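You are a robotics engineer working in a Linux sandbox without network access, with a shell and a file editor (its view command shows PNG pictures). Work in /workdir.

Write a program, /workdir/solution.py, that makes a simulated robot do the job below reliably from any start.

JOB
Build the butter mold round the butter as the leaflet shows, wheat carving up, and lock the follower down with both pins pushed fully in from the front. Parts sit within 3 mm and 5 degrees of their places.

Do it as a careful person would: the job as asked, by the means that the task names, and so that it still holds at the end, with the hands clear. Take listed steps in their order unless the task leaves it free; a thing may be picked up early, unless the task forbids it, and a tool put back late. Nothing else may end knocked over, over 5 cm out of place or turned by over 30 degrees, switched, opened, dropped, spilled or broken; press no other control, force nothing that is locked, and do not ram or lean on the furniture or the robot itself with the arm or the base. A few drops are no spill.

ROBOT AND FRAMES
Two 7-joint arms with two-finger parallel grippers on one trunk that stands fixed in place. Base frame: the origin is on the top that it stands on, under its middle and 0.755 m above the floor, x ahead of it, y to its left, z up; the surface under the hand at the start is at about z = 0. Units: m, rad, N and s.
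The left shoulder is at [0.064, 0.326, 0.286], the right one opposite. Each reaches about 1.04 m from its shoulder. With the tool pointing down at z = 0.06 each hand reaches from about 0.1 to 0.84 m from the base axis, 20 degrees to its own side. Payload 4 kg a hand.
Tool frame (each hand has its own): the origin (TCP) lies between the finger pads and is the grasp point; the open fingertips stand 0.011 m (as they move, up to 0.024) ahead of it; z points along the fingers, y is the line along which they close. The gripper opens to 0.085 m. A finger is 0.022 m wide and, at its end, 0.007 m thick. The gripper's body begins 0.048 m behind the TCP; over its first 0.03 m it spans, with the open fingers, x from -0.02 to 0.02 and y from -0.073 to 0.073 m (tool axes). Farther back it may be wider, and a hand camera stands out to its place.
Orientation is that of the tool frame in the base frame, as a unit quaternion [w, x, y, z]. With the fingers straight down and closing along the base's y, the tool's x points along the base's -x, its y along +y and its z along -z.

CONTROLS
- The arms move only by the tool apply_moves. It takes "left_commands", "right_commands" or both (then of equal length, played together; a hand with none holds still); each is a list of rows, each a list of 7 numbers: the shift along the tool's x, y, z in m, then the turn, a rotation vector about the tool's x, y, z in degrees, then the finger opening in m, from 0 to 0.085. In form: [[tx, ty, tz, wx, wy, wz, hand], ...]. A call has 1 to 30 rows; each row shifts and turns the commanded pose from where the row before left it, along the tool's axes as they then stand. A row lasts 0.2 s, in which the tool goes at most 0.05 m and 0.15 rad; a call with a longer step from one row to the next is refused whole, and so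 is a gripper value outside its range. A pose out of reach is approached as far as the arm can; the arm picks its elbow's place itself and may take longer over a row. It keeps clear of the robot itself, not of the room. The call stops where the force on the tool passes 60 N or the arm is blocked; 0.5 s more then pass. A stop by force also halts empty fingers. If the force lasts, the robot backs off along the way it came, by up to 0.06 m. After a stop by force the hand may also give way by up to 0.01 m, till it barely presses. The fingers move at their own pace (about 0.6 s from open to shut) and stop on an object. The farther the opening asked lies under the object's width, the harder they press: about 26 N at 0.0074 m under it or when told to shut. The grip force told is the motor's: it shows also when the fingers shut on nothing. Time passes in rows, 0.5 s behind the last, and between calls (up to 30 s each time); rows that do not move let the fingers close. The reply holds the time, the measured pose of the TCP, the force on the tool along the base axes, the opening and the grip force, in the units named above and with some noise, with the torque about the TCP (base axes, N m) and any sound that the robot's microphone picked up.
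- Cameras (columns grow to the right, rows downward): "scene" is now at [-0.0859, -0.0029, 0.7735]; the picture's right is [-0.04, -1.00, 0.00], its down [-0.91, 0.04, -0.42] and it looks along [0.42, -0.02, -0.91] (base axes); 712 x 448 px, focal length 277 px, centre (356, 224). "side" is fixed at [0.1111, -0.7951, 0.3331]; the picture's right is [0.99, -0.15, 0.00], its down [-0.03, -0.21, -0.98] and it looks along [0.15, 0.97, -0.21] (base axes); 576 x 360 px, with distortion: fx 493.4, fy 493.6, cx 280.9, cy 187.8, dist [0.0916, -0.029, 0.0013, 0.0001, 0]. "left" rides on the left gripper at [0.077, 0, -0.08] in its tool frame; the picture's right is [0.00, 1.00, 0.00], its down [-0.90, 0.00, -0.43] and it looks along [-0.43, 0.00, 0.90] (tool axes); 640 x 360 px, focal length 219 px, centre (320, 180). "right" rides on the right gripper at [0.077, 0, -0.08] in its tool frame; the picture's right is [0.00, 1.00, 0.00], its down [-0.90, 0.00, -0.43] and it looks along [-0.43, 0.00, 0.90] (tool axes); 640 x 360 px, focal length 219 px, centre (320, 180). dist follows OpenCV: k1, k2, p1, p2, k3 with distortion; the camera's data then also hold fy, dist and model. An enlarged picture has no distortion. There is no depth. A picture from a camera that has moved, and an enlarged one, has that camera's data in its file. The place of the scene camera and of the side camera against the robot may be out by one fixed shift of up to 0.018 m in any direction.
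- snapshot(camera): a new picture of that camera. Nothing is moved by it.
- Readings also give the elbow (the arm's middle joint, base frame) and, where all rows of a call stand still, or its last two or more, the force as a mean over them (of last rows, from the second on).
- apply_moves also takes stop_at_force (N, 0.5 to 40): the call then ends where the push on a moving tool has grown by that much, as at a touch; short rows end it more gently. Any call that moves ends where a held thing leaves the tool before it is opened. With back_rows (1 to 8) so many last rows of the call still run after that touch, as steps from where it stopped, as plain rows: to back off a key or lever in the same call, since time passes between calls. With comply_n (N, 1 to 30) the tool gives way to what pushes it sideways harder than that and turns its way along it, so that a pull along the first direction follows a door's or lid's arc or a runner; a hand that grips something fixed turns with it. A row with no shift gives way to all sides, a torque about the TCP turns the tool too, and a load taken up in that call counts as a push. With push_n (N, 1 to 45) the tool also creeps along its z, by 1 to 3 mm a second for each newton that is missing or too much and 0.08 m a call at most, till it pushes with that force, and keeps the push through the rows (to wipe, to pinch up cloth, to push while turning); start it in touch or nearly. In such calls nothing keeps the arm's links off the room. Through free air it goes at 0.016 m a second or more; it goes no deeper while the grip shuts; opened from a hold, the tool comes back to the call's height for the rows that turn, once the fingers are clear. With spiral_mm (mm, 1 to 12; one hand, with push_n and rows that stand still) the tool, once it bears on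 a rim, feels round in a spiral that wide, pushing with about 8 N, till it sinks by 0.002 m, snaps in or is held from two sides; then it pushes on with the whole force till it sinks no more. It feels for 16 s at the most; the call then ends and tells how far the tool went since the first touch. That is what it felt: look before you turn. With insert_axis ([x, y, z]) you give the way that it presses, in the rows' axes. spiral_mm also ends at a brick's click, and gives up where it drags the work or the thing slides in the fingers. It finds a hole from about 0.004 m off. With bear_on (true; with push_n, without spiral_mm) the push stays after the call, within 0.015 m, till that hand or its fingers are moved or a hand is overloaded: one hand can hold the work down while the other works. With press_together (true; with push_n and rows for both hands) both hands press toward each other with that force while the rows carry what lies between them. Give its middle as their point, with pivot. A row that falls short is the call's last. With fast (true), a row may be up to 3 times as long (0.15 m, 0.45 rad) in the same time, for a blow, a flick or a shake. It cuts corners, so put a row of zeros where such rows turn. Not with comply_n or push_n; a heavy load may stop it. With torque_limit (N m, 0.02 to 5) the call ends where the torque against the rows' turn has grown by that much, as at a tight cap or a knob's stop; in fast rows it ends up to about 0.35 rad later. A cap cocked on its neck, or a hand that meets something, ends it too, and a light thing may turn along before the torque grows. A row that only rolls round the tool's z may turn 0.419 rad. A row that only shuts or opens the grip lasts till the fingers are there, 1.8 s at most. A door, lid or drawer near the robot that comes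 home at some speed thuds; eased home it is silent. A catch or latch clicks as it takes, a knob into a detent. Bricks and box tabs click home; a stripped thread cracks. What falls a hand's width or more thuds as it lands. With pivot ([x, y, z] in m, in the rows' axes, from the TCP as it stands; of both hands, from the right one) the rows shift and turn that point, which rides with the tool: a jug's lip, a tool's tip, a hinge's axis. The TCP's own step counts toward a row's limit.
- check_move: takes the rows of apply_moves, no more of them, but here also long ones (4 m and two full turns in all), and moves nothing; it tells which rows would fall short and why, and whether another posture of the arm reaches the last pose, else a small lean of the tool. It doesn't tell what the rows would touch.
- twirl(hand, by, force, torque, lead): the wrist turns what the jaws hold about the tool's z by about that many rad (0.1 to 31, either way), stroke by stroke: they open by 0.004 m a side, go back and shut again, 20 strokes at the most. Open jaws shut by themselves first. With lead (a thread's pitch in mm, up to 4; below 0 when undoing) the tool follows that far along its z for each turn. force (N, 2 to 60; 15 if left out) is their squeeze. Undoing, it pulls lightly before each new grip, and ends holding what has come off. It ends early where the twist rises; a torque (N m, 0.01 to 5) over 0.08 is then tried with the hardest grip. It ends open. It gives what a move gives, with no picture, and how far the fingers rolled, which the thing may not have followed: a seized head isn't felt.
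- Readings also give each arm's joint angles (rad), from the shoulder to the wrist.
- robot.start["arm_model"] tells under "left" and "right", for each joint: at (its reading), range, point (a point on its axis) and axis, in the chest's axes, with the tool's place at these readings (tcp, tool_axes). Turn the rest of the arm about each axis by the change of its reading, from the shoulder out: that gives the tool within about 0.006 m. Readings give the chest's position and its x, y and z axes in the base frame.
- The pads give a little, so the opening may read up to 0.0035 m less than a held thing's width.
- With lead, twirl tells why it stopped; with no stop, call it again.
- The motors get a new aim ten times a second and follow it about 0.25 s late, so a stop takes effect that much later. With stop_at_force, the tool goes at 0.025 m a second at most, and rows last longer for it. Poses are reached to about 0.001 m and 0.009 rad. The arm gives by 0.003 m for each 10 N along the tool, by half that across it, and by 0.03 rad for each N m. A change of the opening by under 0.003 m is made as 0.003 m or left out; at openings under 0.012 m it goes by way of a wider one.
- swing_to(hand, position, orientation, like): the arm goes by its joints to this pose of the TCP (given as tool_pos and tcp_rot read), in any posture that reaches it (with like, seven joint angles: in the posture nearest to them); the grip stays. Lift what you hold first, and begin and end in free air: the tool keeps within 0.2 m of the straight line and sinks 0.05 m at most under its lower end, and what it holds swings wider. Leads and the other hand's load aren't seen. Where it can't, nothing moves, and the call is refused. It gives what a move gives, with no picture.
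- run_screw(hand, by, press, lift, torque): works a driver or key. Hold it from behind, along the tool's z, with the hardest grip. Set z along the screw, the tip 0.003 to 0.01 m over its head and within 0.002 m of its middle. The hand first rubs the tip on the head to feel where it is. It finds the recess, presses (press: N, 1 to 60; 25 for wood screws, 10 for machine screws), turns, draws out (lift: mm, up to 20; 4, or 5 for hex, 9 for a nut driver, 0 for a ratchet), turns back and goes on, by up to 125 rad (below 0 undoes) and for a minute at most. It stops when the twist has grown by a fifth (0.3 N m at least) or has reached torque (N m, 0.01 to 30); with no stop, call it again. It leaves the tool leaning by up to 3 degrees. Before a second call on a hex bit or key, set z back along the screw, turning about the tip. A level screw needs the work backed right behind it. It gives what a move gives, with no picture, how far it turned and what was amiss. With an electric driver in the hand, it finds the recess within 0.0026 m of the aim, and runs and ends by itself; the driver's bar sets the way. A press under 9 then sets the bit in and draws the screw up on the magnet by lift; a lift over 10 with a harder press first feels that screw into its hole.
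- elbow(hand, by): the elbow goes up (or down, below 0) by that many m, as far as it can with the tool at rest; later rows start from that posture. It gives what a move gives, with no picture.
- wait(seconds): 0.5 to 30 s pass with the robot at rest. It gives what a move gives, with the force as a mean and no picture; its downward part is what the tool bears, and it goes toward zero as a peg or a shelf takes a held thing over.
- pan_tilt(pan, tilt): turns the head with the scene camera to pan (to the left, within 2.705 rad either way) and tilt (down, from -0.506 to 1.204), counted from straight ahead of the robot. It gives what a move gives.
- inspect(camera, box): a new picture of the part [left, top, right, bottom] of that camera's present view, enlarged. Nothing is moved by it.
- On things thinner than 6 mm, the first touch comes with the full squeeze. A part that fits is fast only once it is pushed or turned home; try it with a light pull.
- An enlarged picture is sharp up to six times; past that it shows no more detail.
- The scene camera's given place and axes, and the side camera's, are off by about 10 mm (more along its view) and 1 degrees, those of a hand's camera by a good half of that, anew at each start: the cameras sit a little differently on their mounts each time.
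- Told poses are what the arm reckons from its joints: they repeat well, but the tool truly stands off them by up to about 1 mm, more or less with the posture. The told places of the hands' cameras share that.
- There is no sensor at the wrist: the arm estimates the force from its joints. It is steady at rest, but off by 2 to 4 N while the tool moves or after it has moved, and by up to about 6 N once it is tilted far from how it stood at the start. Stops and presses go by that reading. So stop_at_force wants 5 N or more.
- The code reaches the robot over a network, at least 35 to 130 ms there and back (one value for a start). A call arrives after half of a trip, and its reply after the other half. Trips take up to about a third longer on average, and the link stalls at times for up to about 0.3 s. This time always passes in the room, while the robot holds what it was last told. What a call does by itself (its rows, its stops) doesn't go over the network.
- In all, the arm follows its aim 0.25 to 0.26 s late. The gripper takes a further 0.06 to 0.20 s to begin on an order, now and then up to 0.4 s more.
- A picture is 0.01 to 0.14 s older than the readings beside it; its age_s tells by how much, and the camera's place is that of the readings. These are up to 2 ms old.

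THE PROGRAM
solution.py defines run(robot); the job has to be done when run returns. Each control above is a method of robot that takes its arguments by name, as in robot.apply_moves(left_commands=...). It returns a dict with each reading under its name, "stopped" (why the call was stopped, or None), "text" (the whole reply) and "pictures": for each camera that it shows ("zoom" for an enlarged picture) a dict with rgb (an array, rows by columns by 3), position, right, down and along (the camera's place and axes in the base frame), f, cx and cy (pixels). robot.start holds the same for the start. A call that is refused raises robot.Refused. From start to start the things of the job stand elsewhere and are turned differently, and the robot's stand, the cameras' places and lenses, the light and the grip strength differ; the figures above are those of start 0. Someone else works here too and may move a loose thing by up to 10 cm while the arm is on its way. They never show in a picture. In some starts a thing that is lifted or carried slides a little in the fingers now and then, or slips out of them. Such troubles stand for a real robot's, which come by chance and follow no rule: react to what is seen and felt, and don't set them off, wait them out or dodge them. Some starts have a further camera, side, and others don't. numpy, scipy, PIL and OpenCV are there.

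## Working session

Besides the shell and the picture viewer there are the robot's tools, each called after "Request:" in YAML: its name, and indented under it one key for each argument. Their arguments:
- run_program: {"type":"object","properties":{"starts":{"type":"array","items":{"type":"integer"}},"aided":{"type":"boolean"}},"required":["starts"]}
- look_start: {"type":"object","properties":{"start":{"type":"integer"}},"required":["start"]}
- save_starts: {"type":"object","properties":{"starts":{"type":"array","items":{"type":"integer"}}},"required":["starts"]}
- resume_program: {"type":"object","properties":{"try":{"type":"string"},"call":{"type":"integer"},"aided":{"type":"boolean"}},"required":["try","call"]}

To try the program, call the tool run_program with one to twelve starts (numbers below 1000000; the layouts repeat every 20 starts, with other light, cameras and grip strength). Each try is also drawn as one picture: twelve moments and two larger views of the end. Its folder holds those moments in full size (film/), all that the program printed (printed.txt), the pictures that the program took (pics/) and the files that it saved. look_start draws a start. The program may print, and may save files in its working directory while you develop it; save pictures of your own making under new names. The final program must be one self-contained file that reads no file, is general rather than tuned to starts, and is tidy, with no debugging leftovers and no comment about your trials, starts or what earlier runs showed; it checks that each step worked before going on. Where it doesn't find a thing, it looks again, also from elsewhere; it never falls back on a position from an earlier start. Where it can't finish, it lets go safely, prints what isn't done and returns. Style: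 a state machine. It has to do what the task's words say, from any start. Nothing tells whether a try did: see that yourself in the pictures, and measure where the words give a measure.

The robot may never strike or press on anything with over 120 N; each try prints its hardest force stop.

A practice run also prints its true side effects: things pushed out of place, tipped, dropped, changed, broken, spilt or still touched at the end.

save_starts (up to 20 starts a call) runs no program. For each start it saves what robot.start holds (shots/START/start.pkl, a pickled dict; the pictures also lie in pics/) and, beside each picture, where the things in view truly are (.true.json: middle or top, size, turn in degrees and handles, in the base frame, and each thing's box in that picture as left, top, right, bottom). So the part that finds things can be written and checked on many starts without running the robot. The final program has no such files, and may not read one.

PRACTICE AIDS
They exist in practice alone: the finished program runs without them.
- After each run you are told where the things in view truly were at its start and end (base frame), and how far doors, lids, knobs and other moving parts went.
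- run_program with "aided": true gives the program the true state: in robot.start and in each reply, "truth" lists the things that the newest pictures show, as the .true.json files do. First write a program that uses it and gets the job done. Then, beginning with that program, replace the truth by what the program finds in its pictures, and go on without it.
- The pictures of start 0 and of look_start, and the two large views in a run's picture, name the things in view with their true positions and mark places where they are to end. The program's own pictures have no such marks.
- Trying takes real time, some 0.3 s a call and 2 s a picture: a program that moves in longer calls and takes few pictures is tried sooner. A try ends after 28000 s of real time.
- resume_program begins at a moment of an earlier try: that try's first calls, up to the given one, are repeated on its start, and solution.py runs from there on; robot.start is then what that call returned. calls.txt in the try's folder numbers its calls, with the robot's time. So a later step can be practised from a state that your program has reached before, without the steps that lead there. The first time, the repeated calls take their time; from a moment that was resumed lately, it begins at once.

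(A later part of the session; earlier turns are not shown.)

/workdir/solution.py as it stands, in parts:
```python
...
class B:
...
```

View /workdir/v/a.png

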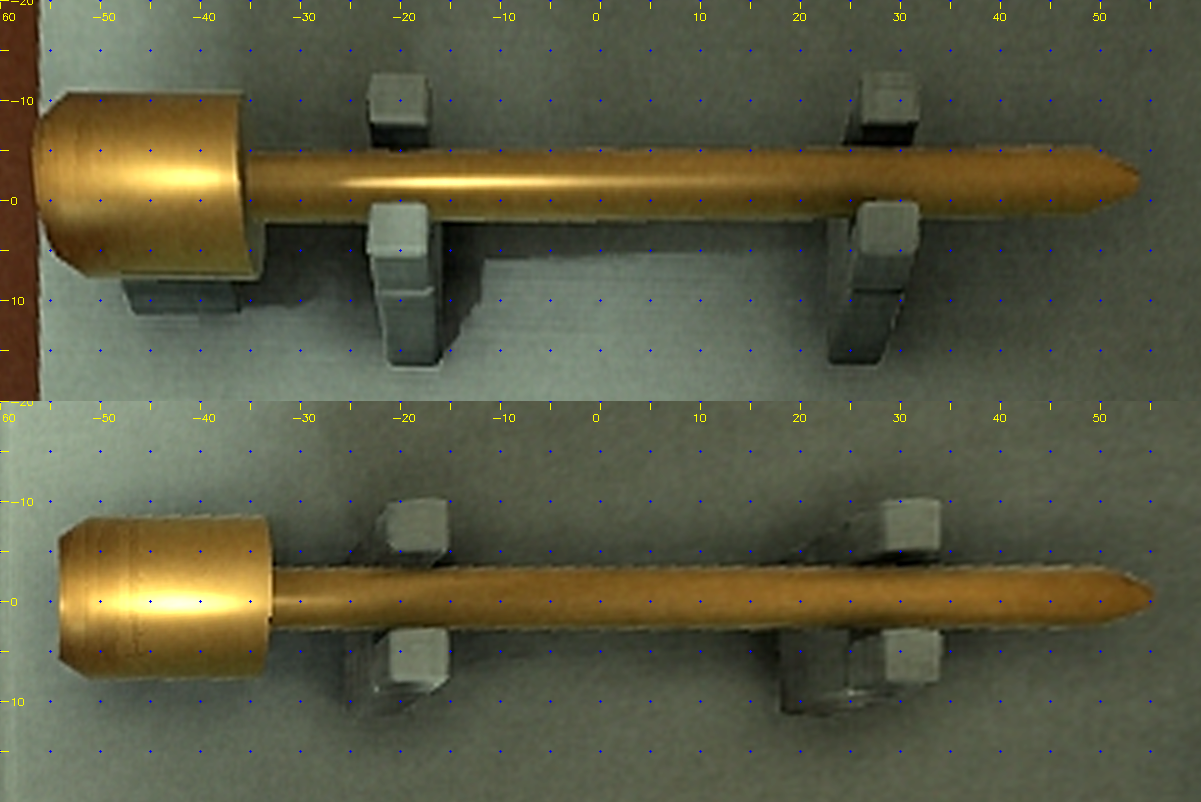

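View /workdir/v/b.png

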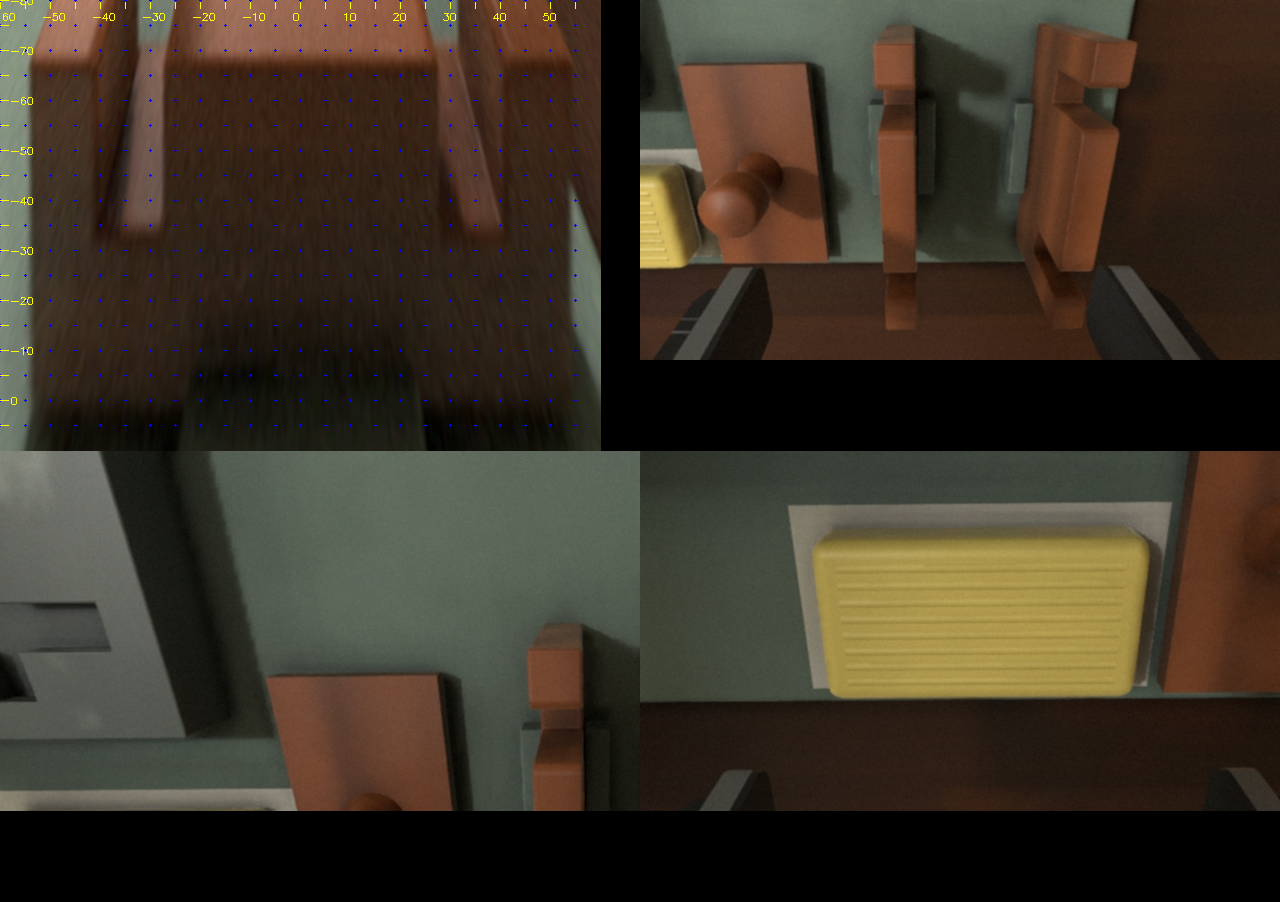

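```bash
cd /workdir; cat > proto.py <<'E'
import numpy as np, cv2, pickle
from scipy.spatial.transform import Rotation
np.set_printoptions(precision=1,suppress=True,linewidth=200)
def frame(position=(0,0,0),rotation=None):
    T=np.eye(4); T[:3,3]=position
    if rotation is not None: T[:3,:3]=rotation
    return T
def turn(axis,deg): return frame(rotation=Rotation.from_euler(axis,deg,degrees=True).as_matrix())
def shift(x=0,y=0,z=0): return frame((x,y,z))
def twist(v): return frame(v[:3],Rotation.from_rotvec(v[3:]).as_matrix())
def untwist(T): return np.r_[T[:3,3],Rotation.from_matrix(T[:3,:3]).as_rotvec()]
def inv(T): return frame(-T[:3,:3].T@T[:3,3],T[:3,:3].T)
def apply(T,P): return np.asarray(P)@T[:3,:3].T+T[:3,3]
DOWN=turn('y',180)
def tip(w): return 0.024-0.0575+np.sqrt(0.0575**2-(w/2-0.0057)**2)
def heading(T):
    R=T[:3,:3]@DOWN[:3,:3].T; return np.degrees(np.arctan2(R[1,0]-R[0,1],R[0,0]+R[1,1]))
class Arm:
    def __init__(s,rig,name):
        s.rig=rig; s.name=name; s.side=1 if name=='left' else -1; s.opening=0.085; s.aim=s.pose
        s.shoulder=np.array([0.06,0.33*s.side,0.286])
    def read(s,k): return s.rig.last[f'{s.name}_{k}']
    @property
    def pose(s):
        q=s.read('tcp_rot'); return frame(s.read('tool_pos'),Rotation.from_quat([*q[1:],q[0]]).as_matrix())
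    def azimuth(s,T):
        d=apply(T,[0,0,-0.31])-s.shoulder; return np.degrees(np.arctan2(d[1],d[0]))
    def unwrapped(s,T,near=180):
        a=s.azimuth(T)+s.side*near; return a+(heading(T)-a+180)%360-180
    def path(s,A,B,step,near):
        ya,yb=s.unwrapped(A,near),s.unwrapped(B,160)
        Ta,Tb=turn('z',-ya)@frame(rotation=A[:3,:3]),turn('z',-yb)@frame(rotation=B[:3,:3])
        lean=untwist(inv(Ta)@Tb)
        n=int(max(1,np.ceil(np.linalg.norm(B[:3,3]-A[:3,3])/step),np.ceil((np.radians(abs(yb-ya))+np.linalg.norm(lean))/0.14)))
        return [shift(*(A[:3,3]+t*(B[:3,3]-A[:3,3])))@turn('z',ya+t*(yb-ya))@Ta@twist(lean*t) for t in np.arange(1,n+1)/n]
    def move(s,*targets,opening=None,step=0.035,rest=1,**kw):
        if opening is not None: s.opening=opening
        poses=[s.aim]; near=180-np.degrees(s.read('joint angles')[6])
        for T in targets: poses+=s.path(poses[-1],T,step,near); near=160
        poses+=[poses[-1]]*rest
        rows=[[*(d:=untwist(inv(a)@b))[:3],*np.degrees(d[3:]),s.opening] for a,b in zip(poses,poses[1:])]
        for i in range(0,len(rows),30):
            r=s.rig.last=s.rig.robot.apply_moves(**{s.name+'_commands':rows[i:i+30]},**kw)
            if r['stopped']: break
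        e=untwist(inv(poses[-1])@s.pose)
        if r['stopped'] or np.linalg.norm(e[:3])>0.002 or np.linalg.norm(e[3:])>0.02:
            print('   !',s.name,r['stopped'],e*[1e3,1e3,1e3,57,57,57],s.read('force'),s.read('joint angles')); s.aim=s.pose
        else: s.aim=poses[-1]@twist(e*0.4)
        ex=[l for l in r['text'].split('\n') if not l.startswith(('left','right','chest','head','clock'))]
        if ex: print('   text',ex)
        return r['stopped']
    def grip(s,w):
        s.opening=w; r=s.rig.last=s.rig.robot.apply_moves(**{s.name+'_commands':[[0,0,0,0,0,0,w]]})
        return s.read('width')
    def park(s): return shift(0.33,0.40*s.side,0.30)@turn('z',90*s.side)@DOWN
    def reach(s,T):
        d=np.linalg.norm(apply(T,[0,0,-0.31])-s.shoulder); rho=s.side*(s.unwrapped(T,160)-s.azimuth(T))
        return min((d-0.245)/0.05,(0.73-d)/0.1,(rho-10)/40,(345-rho)/40,1)
class Rig:
    def __init__(s,robot):
        s.robot=robot; s.last=robot.start; s.arms=[Arm(s,'left'),Arm(s,'right')]
    def truth(s,cam='scene',name=None):
        r=s.robot.snapshot(camera=cam)
        if name: pickle.dump((r['pictures'][cam],{k:v for k,v in r.items() if k!='pictures'}),open(name+'.pkl','wb'))
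        t=r['truth']; return t['things'] if isinstance(t,dict) else t
def tpose(t):
    T=shift(*t['centre'])
    if 'pin' in t['name']: return T
    if 5<t['tilt']<20: T=T@turn('y',-t['tilt'])
    return T@turn('z',t['yaw'])@shift(z=-t['size'][2]/2)
def up(T,z): return shift(z=z-T[2,3])@T
def run(robot):
    rig=Rig(robot); L,R=rig.arms
    for a in rig.arms:
        a.move(shift(0.33,0.28*a.side,0.34)@DOWN)
        q=a.read('joint angles')
        if abs(q[0])>1.6 or q[6]<0:
            rig.last=robot.swing_to(hand=a.name,position=[0.33,0.28*a.side,0.34],orientation=[0,0,1,0],like=[-0.6,0.3,-1.1,1.8,0.3,1.3,2.6]); a.aim=a.pose
            print('swung',a.read('joint angles'))
        a.move(a.park()); print(a.name,a.read('joint angles'))
    things=rig.truth()
    slab=[t for t in things if 'slab' in t['name']][0]; S=shift(*slab['centre'][:2],0.038)
    Z90=turn('z',90)
    jobs=[('wheat',S@Z90,0.054,0.002),('short',S@shift(0,-0.057,-0.008),0.012,0.046),('short',S@shift(0,0.057,-0.008),0.012,0.046),
          ('butter',S@shift(z=0.012)@Z90,0.05,0.004),('long',S@shift(0.034,0,-0.008)@Z90,0.012,0.048),('long',S@shift(-0.034,0,-0.008)@Z90,0.012,0.048),
          ('follower',S@shift(z=0.034)@Z90,0.022,0.032),('pin',S@shift(-0.006,0.031,0.049),0.016,-0.009),('pin',S@shift(-0.006,-0.031,0.049),0.016,-0.009)]
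    last=None
    def show(tag,a,key,T,nm):
        c=[t for t in rig.truth(a.name,nm) if key in t['name'] and 'board' not in t['name']]
        if not c: print(tag,'not seen',a.read('width')); return
        t=min(c,key=lambda t:np.linalg.norm(np.array(t['centre'])-T[:3,3]))
        print(f'  {tag:8s} t={rig.last["clock"]} in tool',apply(inv(a.pose),t['centre'])*1000,'world',t['centre'],'yaw',t['yaw'],'tilt',t['tilt'],'w',a.read('width'),a.read('gripper_force'),'F',a.read('force'))
        return t
    for k,(key,goal,w,ztip) in enumerate(jobs):
        c=[t for t in things if key in t['name'] and 'board' not in t['name'] and (abs(t['centre'][0]-S[0,3])>0.05 or abs(t['centre'][1]-S[1,3])>0.1)]
        t=min(c,key=lambda t:np.linalg.norm(np.array(t['centre'])-S[:3,3])); T=tpose(t)
        opts=[]
        for a in rig.arms:
            for f in ((0,) if key=='pin' else (0,180)):
                for g in ((0,) if key=='pin' else (0,180)):
                    dx=-0.046 if key=='pin' else 0
                    if key=='butter': dx=0.015*np.sign(T[1,0])*np.sign(abs(T[1,3]-S[1,3])-0.057)*np.sign(T[1,3]-S[1,3]+1e-6)
                    G=shift(x=dx,z=ztip+tip(w))@turn('z',f)@DOWN
                    if key=='pin': G=shift(x=dx)@turn('y',15)@shift(z=ztip+tip(w))@DOWN
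                    gl=goal@turn('z',g)
                    opts.append((min(a.reach(T@G),a.reach(gl@G))-0.001*abs(a.unwrapped(T@G,160)-a.unwrapped(gl@G,160)),len(opts),a,G,gl))
        sc,_,a,G,gl=max(opts)
        print(k,key,t['centre'],t['yaw'],a.name,round(sc,2),heading(T@G),heading(gl@G))
        if last is not None and last is not a: last.move(up(last.aim,0.25),last.park())
        last=a
        a.move(up(a.aim,max(0.2,a.aim[2,3])),up(T@G,0.2),up(T@G,0.13),opening=w+0.012 if w>0.04 else w+0.018)
        t=show('above',a,key,T,f'{k}_above'); 
        if t: T=tpose(t)
        a.move(up(T@G,0.13),T@G@shift(z=-0.02)); a.move(T@G,stop_at_force=8)
        print('  grip',a.grip(w-0.001 if key=='butter' else 0),a.read('gripper_force'),a.read('force'))
        show('gripped',a,key,T,None)
        a.move(shift(z=0.02)@a.aim,step=0.01); a.move(up(a.aim,0.2))
        show('lifted',a,key,a.pose,f'{k}_lifted')
        P=gl@G
        pre=shift(x=-0.092)@P if key=='pin' else shift(z={'wheat':0.012,'short':0.015,'butter':0.05,'long':0.075,'follower':0.032}[key])@P
        a.move(up(pre,0.2),shift(z=0.02)@pre); a.move(pre,step=0.01)
        t=show('over',a,key,a.pose,f'{k}_over')
        st=a.move(shift(x=0.002)@P if key=='pin' else shift(z=-0.003)@P,step=0.004,stop_at_force=8)
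        print('  placed off',(a.pose[:3,3]-P[:3,3])*1000,st)
        show('placed',a,key,gl,f'{k}_placed')
        a.grip(w+0.01); a.move(up(a.aim,0.2))
        show('left',a,key,gl,f'{k}_left')
    last.move(up(last.aim,0.25),last.park())
E
cp proto.py solution.py
```

```text
(no output)
```

Request:
run_program:
  starts: [1]
  aided: true

```text
start 1: the program crashed; ended at 10 s after 5 calls; force stops 0; side effects: none; picture: runs/006_start1/film.png
truly, at the start (base frame, m): carved wheat block middle [0.188, 0.265, 0.018], turned -97.0 degrees; short end wall middle [0.305, 0.265, 0.046], turned 0.0 degrees; long side wall middle [0.28, -0.235, 0.046], turned -90.0 degrees; locking pin middle [0.186, -0.19, 0.03], turned -90.0 degrees; short end wall middle [0.305, 0.2, 0.046], turned 0.0 degrees; long side wall middle [0.345, -0.235, 0.046], turned -90.0 degrees; locking pin middle [0.186, -0.265, 0.03], turned -90.0 degrees; worked butter middle [0.338, 0.045, 0.023], turned -90.0 degrees; follower middle [0.25, 0.135, 0.039], turned 0.0 degrees; dinner candle middle [0.602, 0.371, 0.238], turned 63.0 degrees; leaflet middle [0.615, 0.05, 0.133], turned -90.0 degrees; candlestick middle [0.601, 0.37, 0.07], turned -122.0 degrees; butter making board middle [0.25, -0.02, 0.017], turned -90.0 degrees; soapstone slab middle [0.215, -0.02, 0.028], turned -90.0 degrees; dinner candle middle [0.645, 0.539, 0.238], turned 95.0 degrees
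truly, at the end (base frame, m): carved wheat block middle [0.188, 0.265, 0.018], turned -97.0 degrees; short end wall middle [0.305, 0.265, 0.046], turned 0.0 degrees; long side wall middle [0.28, -0.235, 0.046], turned -90.0 degrees; locking pin middle [0.186, -0.19, 0.03], turned -90.0 degrees; short end wall middle [0.305, 0.2, 0.046], turned 0.0 degrees; long side wall middle [0.345, -0.235, 0.046], turned -90.0 degrees; locking pin middle [0.186, -0.265, 0.03], turned -90.0 degrees; worked butter middle [0.338, 0.045, 0.023], turned -90.0 degrees; follower middle [0.25, 0.135, 0.039], turned 0.0 degrees; dinner candle middle [0.602, 0.371, 0.238], turned 63.0 degrees; dinner candle middle [0.645, 0.539, 0.238], turned 95.0 degrees; candlestick middle [0.601, 0.37, 0.07], turned -122.0 degrees; serving turntable middle [0.591, -0.567, 0.022], turned to -0.0 degrees (shut 0.0, open 360.0); candlestick middle [0.645, 0.538, 0.07], turned -89.0 degrees
truly, parts that move: serving turntable turns from 0 (shut) to 360 (open) degrees: -0 at the start, -0 to -0 on the way, -0 at the end
left [-0.524, -0.044, -0.246, 1.923, -0.016, 1.26, 1.855]
right [-0.756, -0.042, -0.469, 1.918, -0.021, 1.262, 1.859]
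Traceback (most recent call last):
  File "solution.py", line 82, in run
    slab=[t for t in things if 'slab' in t['name']][0]; S=shift(*slab['centre'][:2],0.038)
         ~~~~~~~~~~~~~~~~~~~~~~~~~~~~~~~~~~~~~~~~~~^^^
IndexError: list index out of range
```

```bash
cd /workdir; ls runs/006_start1/pics runs/006_start1/film; cp runs/006_start1/pics/005_scene.png v/a.png
```

```text
runs/006_start1/film:
00_0s.png
01_0s.png
02_7s.png
03_7s.png
04_7s.png
05_7s.png
06_10s.png
07_10s.png
08_10s.png
09_10s.png
10_10s.png
11_10s.png

runs/006_start1/pics:
000_left.json
000_left.png
000_right.json
000_right.png
000_scene.json
000_scene.png
000_side.json
000_side.png
006_scene.json
006_scene.pngcp: cannot stat 'runs/006_start1/pics/005_scene.png': No such file or directory
```

View /workdir/v/a.png

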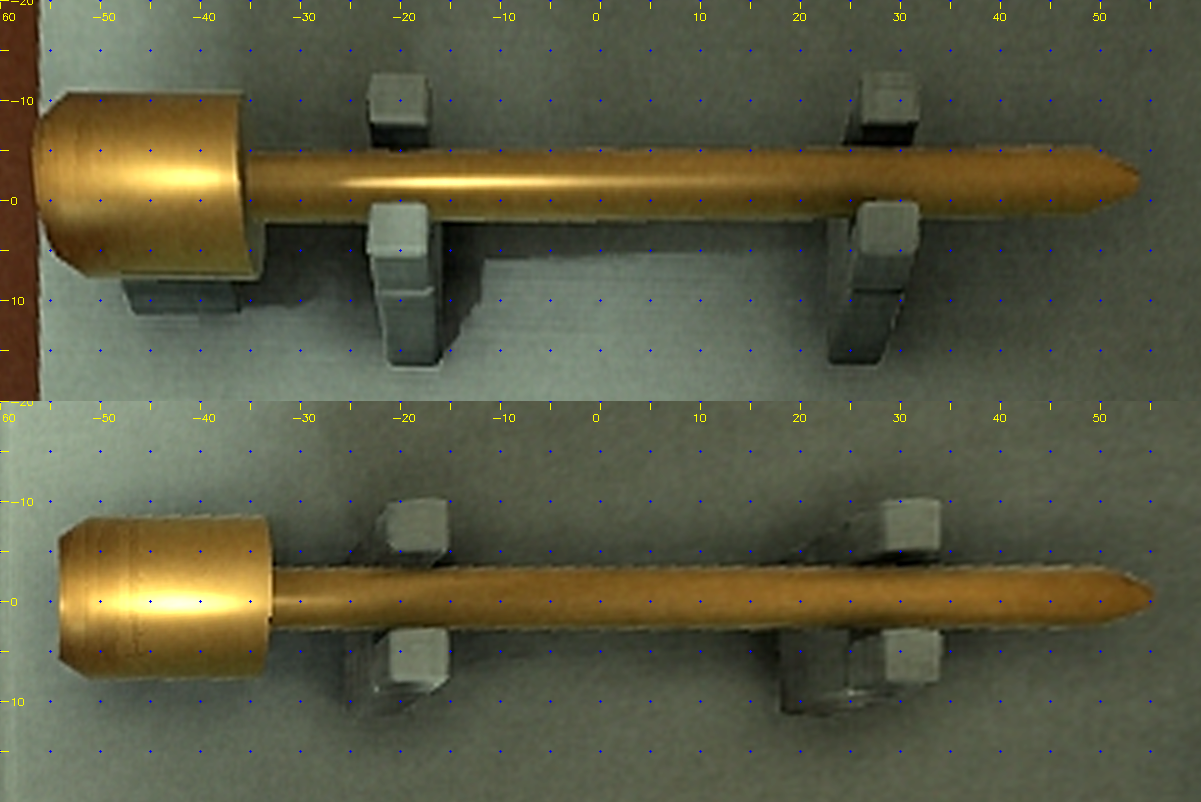

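View /workdir/runs/006_start1/pics/006_scene.png

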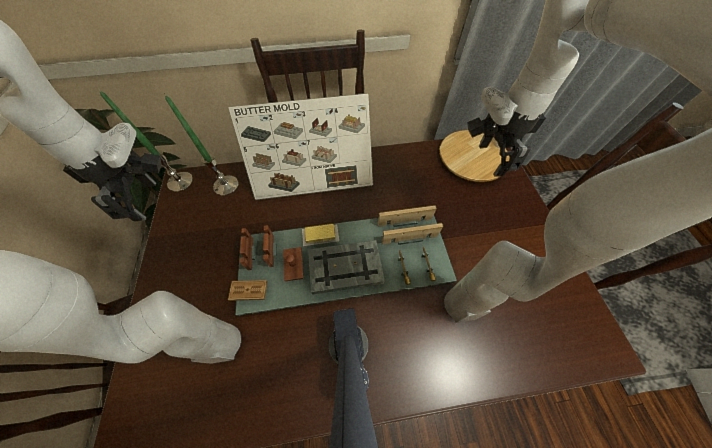

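```bash
cd /workdir; python3 - <<'E'
s=open('proto.py').read()
s=s.replace("    slab=[t for t in things if 'slab' in t['name']][0]","    t0=robot.start['truth']; t0=t0['things'] if isinstance(t0,dict) else t0\n    slab=[t for t in t0 if 'slab' in t['name']][0]")
s=s.replace("        c=[t for t in things if key in t['name']","        things=things if k==0 else [u for u in things if u is not used]\n        c=[t for t in things if key in t['name']")
s=s.replace("-S[:3,3])); T=tpose(t)","-S[:3,3])); T=tpose(t); used=t")
open('proto.py','w').write(s)
E
cp proto.py solution.py
```

```text
(no output)
```

Request:
run_program:
  starts: [1]
  aided: true

```text
start 1: the program ran to its end; ended at 222 s after 162 calls; force stops 0; side effects: none; picture: runs/007_start1/film.png
truly, at the start (base frame, m): carved wheat block middle [0.188, 0.265, 0.018], turned -97.0 degrees; short end wall middle [0.305, 0.265, 0.046], turned 0.0 degrees; long side wall middle [0.28, -0.235, 0.046], turned -90.0 degrees; locking pin middle [0.186, -0.19, 0.03], turned -90.0 degrees; short end wall middle [0.305, 0.2, 0.046], turned 0.0 degrees; long side wall middle [0.345, -0.235, 0.046], turned -90.0 degrees; locking pin middle [0.186, -0.265, 0.03], turned -90.0 degrees; worked butter middle [0.338, 0.045, 0.023], turned -90.0 degrees; follower middle [0.25, 0.135, 0.039], turned 0.0 degrees; dinner candle middle [0.602, 0.371, 0.238], turned 63.0 degrees; leaflet middle [0.615, 0.05, 0.133], turned -90.0 degrees; candlestick middle [0.601, 0.37, 0.07], turned -122.0 degrees; butter making board middle [0.25, -0.02, 0.017], turned -90.0 degrees; soapstone slab middle [0.215, -0.02, 0.028], turned -90.0 degrees; dinner candle middle [0.645, 0.539, 0.238], turned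 95.0 degrees
truly, at the end (base frame, m): carved wheat block middle [0.188, 0.265, 0.018], turned -97.0 degrees; short end wall middle [0.216, 0.037, 0.064], turned 0.0 degrees; long side wall middle [0.249, -0.021, 0.064], turned -90.0 degrees; locking pin middle [0.197, 0.01, 0.086], turned -89.0 degrees; short end wall middle [0.216, -0.077, 0.064], turned 0.0 degrees; long side wall middle [0.181, -0.021, 0.064], turned -90.0 degrees; locking pin middle [0.186, -0.265, 0.03], turned -90.0 degrees; worked butter middle [0.216, -0.02, 0.055], turned -90.0 degrees; follower middle [0.216, -0.02, 0.093], turned 90.0 degrees; dinner candle middle [0.602, 0.371, 0.238], turned 63.0 degrees; dinner candle middle [0.645, 0.539, 0.238], turned 95.0 degrees; candlestick middle [0.601, 0.37, 0.07], turned -122.0 degrees; serving turntable middle [0.591, -0.567, 0.022], turned to -0.0 degrees (shut 0.0, open 360.0); candlestick middle [0.645, 0.538, 0.07], turned -89.0 degrees
truly, parts that move: serving turntable turns from 0 (shut) to 360 (open) degrees: -0 at the start, -0 to -0 on the way, -0 at the end
32.8 F [1.8, 0.2, 2.2]
  lifted   t=185.0 in tool [-44.6  -0.7   3. ] world [0.186, -0.19, 0.186] yaw -90.0 tilt 90 w 0.0156 32.5 F [0.7, 0.5, 1.5]
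  over     t=189.1 in tool [-45.8  -0.7   3. ] world [0.118, 0.01, 0.086] yaw -90.0 tilt 90 w 0.0156 32.5 F [2.0, 0.0, 1.3]
   ! left stopped in row 23 (left hand): the force on the tool changed by as much as was asked; the commanded pose now lies on the row's line, as far along as the tool got [12.6  0.4  4.3  0.1 -0.2  0.1] [0.0, -0.7, 1.8] [0.497, 0.62, -0.801, 2.068, 0.283, 0.726, 1.703]
   text ["stopped in row 23 (left hand): the force on the tool changed by as much as was asked; the commanded pose now lies on the row's line, as far along as the tool got"]
  placed off [-11.3   0.4  -0.8] stopped in row 23 (left hand): the force on the tool changed by as much as was asked; the commanded pose now lies on the row's line, as far along as the tool got
  placed   t=194.4 in tool [-45.4  -0.3   2. ] world [0.199, 0.011, 0.087] yaw -90.0 tilt 90 w 0.0156 33.0 F [0.0, -0.7, 1.8]
  left     t=196.9 in tool [-69.5  -0.2  99.3] world [0.198, 0.011, 0.086] yaw -89.0 tilt 89 w 0.026 0.2 F [1.2, 0.3, 1.5]
8 pin [0.186, -0.265, 0.03] -90.0 left 1.0 0.0 0.0
   ! left None [ 16.5  11.6 -67.6   0.   -0.2  -0. ] [1.4, 0.5, 2.3] [0.991, 0.915, -0.757, 1.009, 0.321, 1.4, 1.564]
  above    t=199.7 in tool [-82.6 -11.6 153.6] world [0.186, -0.265, 0.03] yaw -90.0 tilt 90 w 0.034 0.2 F [1.4, 0.5, 2.3]
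   ! left None [  38.1   11.8 -129.4    0.1   -0.2    0. ] [1.5, 0.6, 2.4] [0.99, 0.915, -0.757, 1.014, 0.321, 1.395, 1.564]
   ! left None [  38.    12.  -148.3    0.1   -0.2    0. ] [1.1, 0.8, 2.3] [0.99, 0.915, -0.757, 1.016, 0.321, 1.391, 1.564]
  grip 0.0 24.4 [1.1, 0.8, 2.2]
  gripped  t=202.6 in tool [-82.  -11.7 151.5] world [0.186, -0.265, 0.03] yaw -90.0 tilt 90 w 0.0 24.4 F [1.1, 0.8, 2.2]
  lifted   t=204.9 in tool [-82.8 -11.5 154. ] world [0.186, -0.265, 0.03] yaw -90.0 tilt 90 w 0.0 24.9 F [0.4, 0.5, 1.4]
  over     t=209.2 in tool [-123.2   61.9  -17.6] world [0.198, 0.011, 0.086] yaw -89.0 tilt 89 w 0.0 25.0 F [0.9, 0.7, 2.8]
   ! left None [ 2.7 -0.3  1.1 -0.   0.4  0.1] [-4.8, 0.7, 2.6] [0.588, 0.724, -0.796, 1.868, 0.321, 0.836, 1.649]
  placed off [-0.9 -0.3 -0.3] None
  placed   t=214.9 in tool [-35.7  62.4   5.8] world [0.199, 0.011, 0.086] yaw -89.0 tilt 89 w 0.0 23.2 F [-4.8, 0.7, 2.6]
  left     t=218.0 in tool [-57.5  60.9 102.5] world [0.197, 0.01, 0.086] yaw -89.0 tilt 89 w 0.026 0.0 F [-0.9, 0.4, 0.6]
```

```bash
cd /workdir; cat runs/007_start1/printed.txt | cut -c1-230
```

```text
left [-0.524, -0.044, -0.246, 1.923, -0.016, 1.26, 1.855]
right [-0.756, -0.042, -0.469, 1.918, -0.021, 1.262, 1.859]
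0 wheat [0.188, 0.265, 0.018] -97.0 right 0.99 -97.0 -90.00000000000003
  above    t=15.6 in tool [ -0.2  -1.8 111.6] world [0.188, 0.265, 0.018] yaw -97.0 tilt 0 w 0.066 0.0 F [-0.8, -2.7, 2.0]
   ! right stopped in row 1 (right hand): the force on the tool changed by as much as was asked; the commanded pose now lies on the row's line, as far along as the tool got [  0.9  -0.1 -16.5  -0.6   0.1  -0.2] [-0.9, -1.7, 0.3] [
   text ["stopped in row 1 (right hand): the force on the tool changed by as much as was asked; the commanded pose now lies on the row's line, as far along as the tool got"]
  grip 0.0 24.3 [1.4, -2.7, -0.5]
  gripped  t=20.1 in tool [-0.2 -1.  32.2] world [0.188, 0.265, 0.018] yaw -97.0 tilt 0 w 0.0 24.3 F [1.4, -2.7, -0.5]
  lifted   t=23.2 in tool [  0.1  -1.6 181.8] world [0.188, 0.265, 0.018] yaw -97.0 tilt 0 w 0.0 24.7 F [-0.6, -2.6, 2.5]
  over     t=28.1 in tool [285.  -27.3  53.7] world [0.188, 0.265, 0.018] yaw -97.0 tilt 0 w 0.0 24.7 F [1.0, -1.9, 2.5]
   ! right stopped in row 5 (right hand): the force on the tool changed by as much as was asked; the commanded pose now lies on the row's line, as far along as the tool got [-0.3  0.1 -5.3  0.2 -0.1 -0.1] [0.2, -2.1, 2.7] [0.6, 0.
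   text ["stopped in row 5 (right hand): the force on the tool changed by as much as was asked; the commanded pose now lies on the row's line, as far along as the tool got"]
  placed off [ 0.1 -0.3  2.3] stopped in row 5 (right hand): the force on the tool changed by as much as was asked; the commanded pose now lies on the row's line, as far along as the tool got
  placed   t=29.8 in tool [285.4 -26.5  43.9] world [0.188, 0.265, 0.018] yaw -97.0 tilt 0 w 0.0 23.3 F [0.2, -2.1, 2.7]
  left     t=32.9 in tool [285.3 -25.7 181.2] world [0.188, 0.265, 0.018] yaw -97.0 tilt 0 w 0.0636 0.1 F [0.2, -2.8, -0.3]
1 short [0.305, 0.2, 0.046] 0.0 right 1.0 180.0 180.0
  above    t=37.1 in tool [ 0.9  0.3 84. ] world [0.305, 0.2, 0.046] yaw 0.0 tilt 0 w 0.0295 0.0 F [0.7, 0.1, 0.1]
  grip 0.012 32.9 [0.4, -2.0, 0.8]
  gripped  t=41.2 in tool [-0.2 -0.1 36.1] world [0.305, 0.2, 0.046] yaw 0.0 tilt 0 w 0.012 32.9 F [0.4, -2.0, 0.8]
  lifted   t=44.1 in tool [ 0.3  0.2 57.1] world [0.306, 0.2, 0.143] yaw 0.0 tilt 1 w 0.0115 32.9 F [1.2, -2.9, -0.4]
   ! right None [-0.2 -0.8 -5.7 -0.   0.1 -0.2] [-1.9, -3.7, 15.4] [0.658, 0.326, -0.445, 2.241, 0.243, 0.618, -1.281]
  over     t=48.6 in tool [ 1.1  0.8 56.7] world [0.216, -0.077, 0.064] yaw 0.0 tilt 0 w 0.0115 33.5 F [-1.9, -3.7, 15.4]
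   ! right stopped in row 2 (right hand): the force on the tool changed by as much as was asked; the commanded pose now lies on the row's line, as far along as the tool got [  0.1  -1.3 -23.7   0.1   0.1  -0.3] [-0.1, -2.5, 2.9] [
   text ["stopped in row 2 (right hand): the force on the tool changed by as much as was asked; the commanded pose now lies on the row's line, as far along as the tool got"]
  placed off [ 0.1  1.3 20.7] stopped in row 2 (right hand): the force on the tool changed by as much as was asked; the commanded pose now lies on the row's line, as far along as the tool got
  placed   t=49.8 in tool [ 0.8  1.4 56.7] world [0.216, -0.077, 0.064] yaw 0.0 tilt 1 w 0.0115 32.5 F [-0.1, -2.5, 2.9]
  left     t=52.3 in tool [  0.4  -0.2 136. ] world [0.216, -0.077, 0.064] yaw 0.0 tilt 0 w 0.0221 0.0 F [0.7, -3.1, -0.7]
2 short [0.305, 0.265, 0.046] 0.0 right 0.78 180.0 180.0
   ! right None [ 1.9  0.6  1.6 -0.2 -0.1  0.1] [0.0, -2.1, 0.9] [1.035, 0.991, -0.38, 0.895, 0.326, 1.309, -1.342]
  above    t=56.2 in tool [-1.7 -0.9 82.4] world [0.305, 0.265, 0.046] yaw 0.0 tilt 0 w 0.03 0.0 F [0.0, -2.1, 0.9]
  grip 0.012 33.4 [0.0, -2.6, 2.0]
  gripped  t=60.3 in tool [-0.1  0.  36. ] world [0.305, 0.265, 0.046] yaw 0.0 tilt 0 w 0.012 33.4 F [0.0, -2.6, 2.0]
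  lifted   t=63.1 in tool [ 0.3  0.2 35.6] world [0.305, 0.265, 0.165] yaw 0.0 tilt 0 w 0.012 32.7 F [1.6, -0.7, 0.1]
  over     t=67.4 in tool [ 0.6  0.6 36.4] world [0.216, 0.036, 0.079] yaw 0.0 tilt 0 w 0.012 32.7 F [1.7, -2.9, -0.8]
   ! right stopped in row 5 (right hand): the force on the tool changed by as much as was asked; the commanded pose now lies on the row's line, as far along as the tool got [ 0.3 -0.6 -9.8 -0.1  0.  -0. ] [-0.9, -2.0, 0.9] [0.869,
   text ["stopped in row 5 (right hand): the force on the tool changed by as much as was asked; the commanded pose now lies on the row's line, as far along as the tool got"]
  placed off [0.3 0.6 6.8] stopped in row 5 (right hand): the force on the tool changed by as much as was asked; the commanded pose now lies on the row's line, as far along as the tool got
  placed   t=69.1 in tool [ 0.7  0.5 35.8] world [0.216, 0.037, 0.071] yaw 0.0 tilt 0 w 0.012 32.7 F [-0.9, -2.0, 0.9]
  left     t=72.0 in tool [ -0.6  -0.9 136. ] world [0.215, 0.037, 0.064] yaw 0.0 tilt 0 w 0.0221 0.0 F [-0.4, -1.7, -0.8]
3 butter [0.338, 0.045, 0.023] -90.0 right 1.0 -89.99999999999999 -90.00000000000003
  above    t=76.3 in tool [-14.9  -0.1 107.1] world [0.338, 0.045, 0.023] yaw -90.0 tilt 0 w 0.0619 0.0 F [0.8, -2.1, 1.5]
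  grip 0.0496 1.3 [-0.5, -2.6, 0.6]
  gripped  t=80.8 in tool [-15.3   0.1  14.4] world [0.338, 0.045, 0.023] yaw -90.0 tilt 0 w 0.0496 1.3 F [-0.5, -2.6, 0.6]
  lifted   t=83.9 in tool [-15.5  -0.6  16.6] world [0.337, 0.044, 0.183] yaw -90.0 tilt 4 w 0.0492 1.3 F [0.0, -2.3, -1.1]
  over     t=87.2 in tool [-16.    0.3  17. ] world [0.215, -0.021, 0.107] yaw -90.0 tilt 6 w 0.0492 0.9 F [0.1, -1.7, -0.1]
  placed off [ 0.1  0.3 -3.4] None
  placed   t=90.9 in tool [-15.3   0.   16.3] world [0.215, -0.02, 0.055] yaw -90.0 tilt 0 w 0.0492 1.2 F [-0.6, -2.3, 3.0]
  left     t=93.8 in tool [-15.2   1.5 144.6] world [0.216, -0.02, 0.055] yaw -90.0 tilt 0 w 0.0604 0.0 F [0.0, -1.8, -0.5]
4 long [0.28, -0.235, 0.046] -90.0 left 1.0 90.00000000000001 89.99999999999997
   ! left None [-0.4  2.3 -0.7  0.1  0.1  0.3] [-0.6, -0.6, 0.0] [0.934, 0.932, -0.613, 1.114, 0.513, 1.237, 0.065]
  above    t=103.2 in tool [ 0.3 -2.2 84.7] world [0.28, -0.235, 0.046] yaw -90.0 tilt 0 w 0.0307 0.1 F [-0.6, -0.6, 0.0]
  grip 0.012 32.5 [0.1, 0.3, 0.4]
  gripped  t=107.2 in tool [ 0.  -0.2 37.7] world [0.28, -0.235, 0.046] yaw -90.0 tilt 0 w 0.012 32.5 F [0.1, 0.3, 0.4]
  lifted   t=110.1 in tool [-0.2 -0.2 37.6] world [0.28, -0.235, 0.163] yaw -90.0 tilt 0 w 0.012 32.6 F [0.4, 0.2, -0.2]
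  over     t=114.1 in tool [-0.3 -0.2 38.1] world [0.249, -0.02, 0.139] yaw -90.0 tilt 0 w 0.012 32.8 F [0.1, 0.0, 0.5]
   ! left stopped in row 21 (left hand): the force on the tool changed by as much as was asked; the commanded pose now lies on the row's line, as far along as the tool got [ 0.1  0.  -2.6  0.2  0.1  0.2] [0.2, 0.6, 2.9] [0.639, 0.
   text ["stopped in row 21 (left hand): the force on the tool changed by as much as was asked; the commanded pose now lies on the row's line, as far along as the tool got"]
  placed off [ 0.  -0.1 -0.4] stopped in row 21 (left hand): the force on the tool changed by as much as was asked; the commanded pose now lies on the row's line, as far along as the tool got
  placed   t=119.1 in tool [-0.2  0.2 37.6] world [0.249, -0.02, 0.064] yaw -90.0 tilt 0 w 0.012 32.7 F [0.2, 0.6, 2.9]
  left     t=121.8 in tool [ -0.2   0.1 136.3] world [0.249, -0.02, 0.064] yaw -90.0 tilt 0 w 0.0221 0.0 F [1.3, -0.1, 0.7]
5 long [0.345, -0.235, 0.046] -90.0 right 1.0 -89.99999999999999 -90.00000000000003
  above    t=128.9 in tool [-1.2 -0.2 83.7] world [0.345, -0.235, 0.046] yaw -90.0 tilt 0 w 0.0304 0.1 F [-0.6, -1.5, 1.1]
  grip 0.012 33.1 [0.0, -2.3, 1.4]
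  gripped  t=132.9 in tool [ 0.2 -0.4 38.4] world [0.345, -0.235, 0.046] yaw -90.0 tilt 0 w 0.012 33.1 F [0.0, -2.3, 1.4]
  lifted   t=135.8 in tool [ 1.1 -0.4 38.3] world [0.345, -0.234, 0.162] yaw -90.0 tilt 0 w 0.012 32.6 F [1.0, -2.9, 0.0]
  over     t=139.9 in tool [ 0.2 -0.1 43.5] world [0.182, -0.019, 0.134] yaw -90.0 tilt 0 w 0.012 33.1 F [-0.4, -3.1, -0.2]
   ! right stopped in row 20 (right hand): the force on the tool changed by as much as was asked; the commanded pose now lies on the row's line, as far along as the tool got [ 0.6  0.7 -8.7 -0.  -0.5 -0.1] [0.2, -2.0, 0.9] [0.735,
   text ["stopped in row 20 (right hand): the force on the tool changed by as much as was asked; the commanded pose now lies on the row's line, as far along as the tool got"]
  placed off [0.7 0.6 5.7] stopped in row 20 (right hand): the force on the tool changed by as much as was asked; the commanded pose now lies on the row's line, as far along as the tool got
  placed   t=144.7 in tool [-0.2  0.3 43.7] world [0.182, -0.02, 0.064] yaw -90.0 tilt 0 w 0.012 33.5 F [0.2, -2.0, 0.9]
  left     t=147.2 in tool [  0.7  -0.8 136.4] world [0.181, -0.02, 0.064] yaw -90.0 tilt 0 w 0.0221 0.1 F [-0.1, -1.4, -0.7]
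6 follower [0.25, 0.135, 0.039] 0.0 right 0.91 180.0 -90.00000000000003
  above    t=151.5 in tool [-0.2  0.4 91.4] world [0.25, 0.135, 0.039] yaw 0.0 tilt 0 w 0.04 0.1 F [-0.7, -2.5, 0.8]
  grip 0.024 33.0 [-0.7, -1.8, 1.7]
  gripped  t=155.8 in tool [-0.5  1.  29.5] world [0.25, 0.134, 0.039] yaw 0.0 tilt 0 w 0.024 33.0 F [-0.7, -1.8, 1.7]
  lifted   t=158.8 in tool [-0.9 -0.3 28.9] world [0.249, 0.135, 0.171] yaw 0.0 tilt 0 w 0.024 32.6 F [1.0, -1.5, 1.6]
  over     t=163.5 in tool [-1.1  0.2 29.8] world [0.215, -0.021, 0.13] yaw 90.0 tilt 0 w 0.024 33.0 F [0.8, -2.5, 1.5]
  placed off [ 0.1  0.3 -3.2] None
  placed   t=166.2 in tool [-1.3 -0.1 29.6] world [0.215, -0.021, 0.095] yaw 90.0 tilt 0 w 0.024 32.7 F [0.4, -2.2, 2.0]
  left     t=168.7 in tool [ -1.2   0.4 107.5] world [0.215, -0.021, 0.093] yaw 90.0 tilt 0 w 0.0319 0.1 F [-0.1, -2.2, -0.6]
7 pin [0.186, -0.19, 0.03] -90.0 left 1.0 0.0 0.0
  above    t=177.8 in tool [-67.7  -0.7  84.3] world [0.186, -0.19, 0.03] yaw -90.0 tilt 90 w 0.034 0.1 F [1.3, 1.6, 1.2]
  grip 0.0156 32.8 [1.8, 0.2, 2.2]
  gripped  t=182.1 in tool [-45.2  -0.4   2.4] world [0.186, -0.19, 0.03] yaw -90.0 tilt 90 w 0.0156 32.8 F [1.8, 0.2, 2.2]
  lifted   t=185.0 in tool [-44.6  -0.7   3. ] world [0.186, -0.19, 0.186] yaw -90.0 tilt 90 w 0.0156 32.5 F [0.7, 0.5, 1.5]
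  over     t=189.1 in tool [-45.8  -0.7   3. ] world [0.118, 0.01, 0.086] yaw -90.0 tilt 90 w 0.0156 32.5 F [2.0, 0.0, 1.3]
   ! left stopped in row 23 (left hand): the force on the tool changed by as much as was asked; the commanded pose now lies on the row's line, as far along as the tool got [12.6  0.4  4.3  0.1 -0.2  0.1] [0.0, -0.7, 1.8] [0.497, 0
   text ["stopped in row 23 (left hand): the force on the tool changed by as much as was asked; the commanded pose now lies on the row's line, as far along as the tool got"]
  placed off [-11.3   0.4  -0.8] stopped in row 23 (left hand): the force on the tool changed by as much as was asked; the commanded pose now lies on the row's line, as far along as the tool got
  placed   t=194.4 in tool [-45.4  -0.3   2. ] world [0.199, 0.011, 0.087] yaw -90.0 tilt 90 w 0.0156 33.0 F [0.0, -0.7, 1.8]
  left     t=196.9 in tool [-69.5  -0.2  99.3] world [0.198, 0.011, 0.086] yaw -89.0 tilt 89 w 0.026 0.2 F [1.2, 0.3, 1.5]
8 pin [0.186, -0.265, 0.03] -90.0 left 1.0 0.0 0.0
   ! left None [ 16.5  11.6 -67.6   0.   -0.2  -0. ] [1.4, 0.5, 2.3] [0.991, 0.915, -0.757, 1.009, 0.321, 1.4, 1.564]
  above    t=199.7 in tool [-82.6 -11.6 153.6] world [0.186, -0.265, 0.03] yaw -90.0 tilt 90 w 0.034 0.2 F [1.4, 0.5, 2.3]
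   ! left None [  38.1   11.8 -129.4    0.1   -0.2    0. ] [1.5, 0.6, 2.4] [0.99, 0.915, -0.757, 1.014, 0.321, 1.395, 1.564]
   ! left None [  38.    12.  -148.3    0.1   -0.2    0. ] [1.1, 0.8, 2.3] [0.99, 0.915, -0.757, 1.016, 0.321, 1.391, 1.564]
  grip 0.0 24.4 [1.1, 0.8, 2.2]
  gripped  t=202.6 in tool [-82.  -11.7 151.5] world [0.186, -0.265, 0.03] yaw -90.0 tilt 90 w 0.0 24.4 F [1.1, 0.8, 2.2]
  lifted   t=204.9 in tool [-82.8 -11.5 154. ] world [0.186, -0.265, 0.03] yaw -90.0 tilt 90 w 0.0 24.9 F [0.4, 0.5, 1.4]
  over     t=209.2 in tool [-123.2   61.9  -17.6] world [0.198, 0.011, 0.086] yaw -89.0 tilt 89 w 0.0 25.0 F [0.9, 0.7, 2.8]
   ! left None [ 2.7 -0.3  1.1 -0.   0.4  0.1] [-4.8, 0.7, 2.6] [0.588, 0.724, -0.796, 1.868, 0.321, 0.836, 1.649]
  placed off [-0.9 -0.3 -0.3] None
  placed   t=214.9 in tool [-35.7  62.4   5.8] world [0.199, 0.011, 0.086] yaw -89.0 tilt 89 w 0.0 23.2 F [-4.8, 0.7, 2.6]
  left     t=218.0 in tool [-57.5  60.9 102.5] world [0.197, 0.01, 0.086] yaw -89.0 tilt 89 w 0.026 0.0 F [-0.9, 0.4, 0.6]
```

```bash
cd /workdir; sed -n '1,/^def run/p' proto.py | head -n -1 > solution.py; cat >> solution.py <<'E'
def look_from(eye,target,upv=(0,0,1)):
    z=np.array(target,float)-eye; z/=np.linalg.norm(z); x=np.cross(z,upv); x/=np.linalg.norm(x)
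    C=frame(eye,np.stack([x,np.cross(z,x),z],1))
    M=frame((0.077,0,-0.08),np.stack([[0,1,0],[-0.9026,0,-0.4305],[-0.4305,0,0.9026]],1))
    return C@inv(M)
def run(robot):
    rig=Rig(robot); L,R=rig.arms
    def pic(cam,name,box=None):
        r=robot.inspect(camera=cam,box=box) if box else robot.snapshot(camera=cam)
        p=r['pictures']['zoom' if box else cam]; cv2.imwrite(name+'.png',p['rgb'][...,::-1])
        pickle.dump((p,{k:v for k,v in rig.last.items() if k!='pictures'}),open(name+'.pkl','wb'))
    def swing(a,T):
        q=Rotation.from_matrix(T[:3,:3]).as_quat(); rig.last=robot.swing_to(hand=a.name,position=list(T[:3,3]),orientation=[q[3],*q[:3]],like=a.read('joint angles')); a.aim=a.pose
    for a in rig.arms:
        a.move(shift(0.33,0.28*a.side,0.34)@DOWN,a.park())
    # start 3: board (0.3,-0.02)
    S=shift(0.265,-0.02,0.038)
    L.move(shift(0.265,-0.02,0.17)@DOWN); pic('left','calL'); L.move(L.park())
    R.move(shift(0.265,-0.02,0.17)@DOWN); pic('right','calR')
    T=shift(0.39,0.029,0.012)@turn('z',-105); G=T@shift(z=0.004+tip(0.05))@DOWN
    R.move(up(G,0.12),opening=0.062); pic('right','butter',[200,100,440,235]); R.move(G)
    for w in (0.053,0.050,0.047,0.052,0.046,0.052,0.0455):
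        print(w,R.grip(w),R.read('gripper_force')); rig.last=robot.wait(seconds=1); print('    ',R.read('width'),R.read('gripper_force'))
    R.grip(0.062); R.move(up(G,0.12)); pic('right','butter2',[200,100,440,235])
    T=shift(0.3,0.135,0.012); G=T@shift(z=0.032+tip(0.024))@turn('z',-90)@DOWN
    R.move(up(G,0.15),opening=0.04); pic('right','fol0',[200,100,440,235]); R.move(G); R.grip(0); pic('right','fol1'); R.move(up(G,0.2),shift(0.3,-0.08,0.2)@turn('z',-90)@DOWN)
    eye=look_from(np.array([0.3,0.17,0.2]),[0.3,-0.08,0.2])
    L.move(shift(0.33,0.2,0.3)@turn('z',180)@DOWN); print(eye)
    eye=shift(0.3,0.12,0.2)@turn('x',-60)@turn('z',-90)@DOWN
    L.move(shift(0.3,0.12,0.28)@turn('x',-65)@turn('z',90)@DOWN); pic('left','side0'); pic('left','side0z',[220,40,420,300])
    R.move(shift(0.3,-0.08,0.2)@turn('z',-180)@DOWN); pic('left','side1'); pic('left','side1z',[220,40,420,300])
    L.move(L.park()); R.move(up(G,0.2),G); R.grip(0.04); R.move(up(G,0.2))
    T=shift(0.222,0.257,0.012)@turn('z',60); G=T@shift(x=-0.015,z=0.002+tip(0.054))@turn('z',180)@DOWN
    R.move(up(G,0.13),opening=0.064); pic('right','block0',[200,100,440,235]); R.move(G,stop_at_force=8); print(R.grip(0)); pic('right','block1'); R.move(up(G,0.2),shift(0.3,-0.08,0.26)@turn('z',-180)@DOWN)
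    L.move(shift(0.3,0.12,0.28)@turn('x',-65)@turn('z',90)@DOWN); pic('left','side2'); pic('left','side2z',[220,40,420,300])
    R.move(shift(0.3,-0.06,0.26)@turn('x',60)@turn('z',-180)@DOWN); pic('left','side3'); pic('left','side3z',[220,60,420,260])
E
```

```text
(no output)
```

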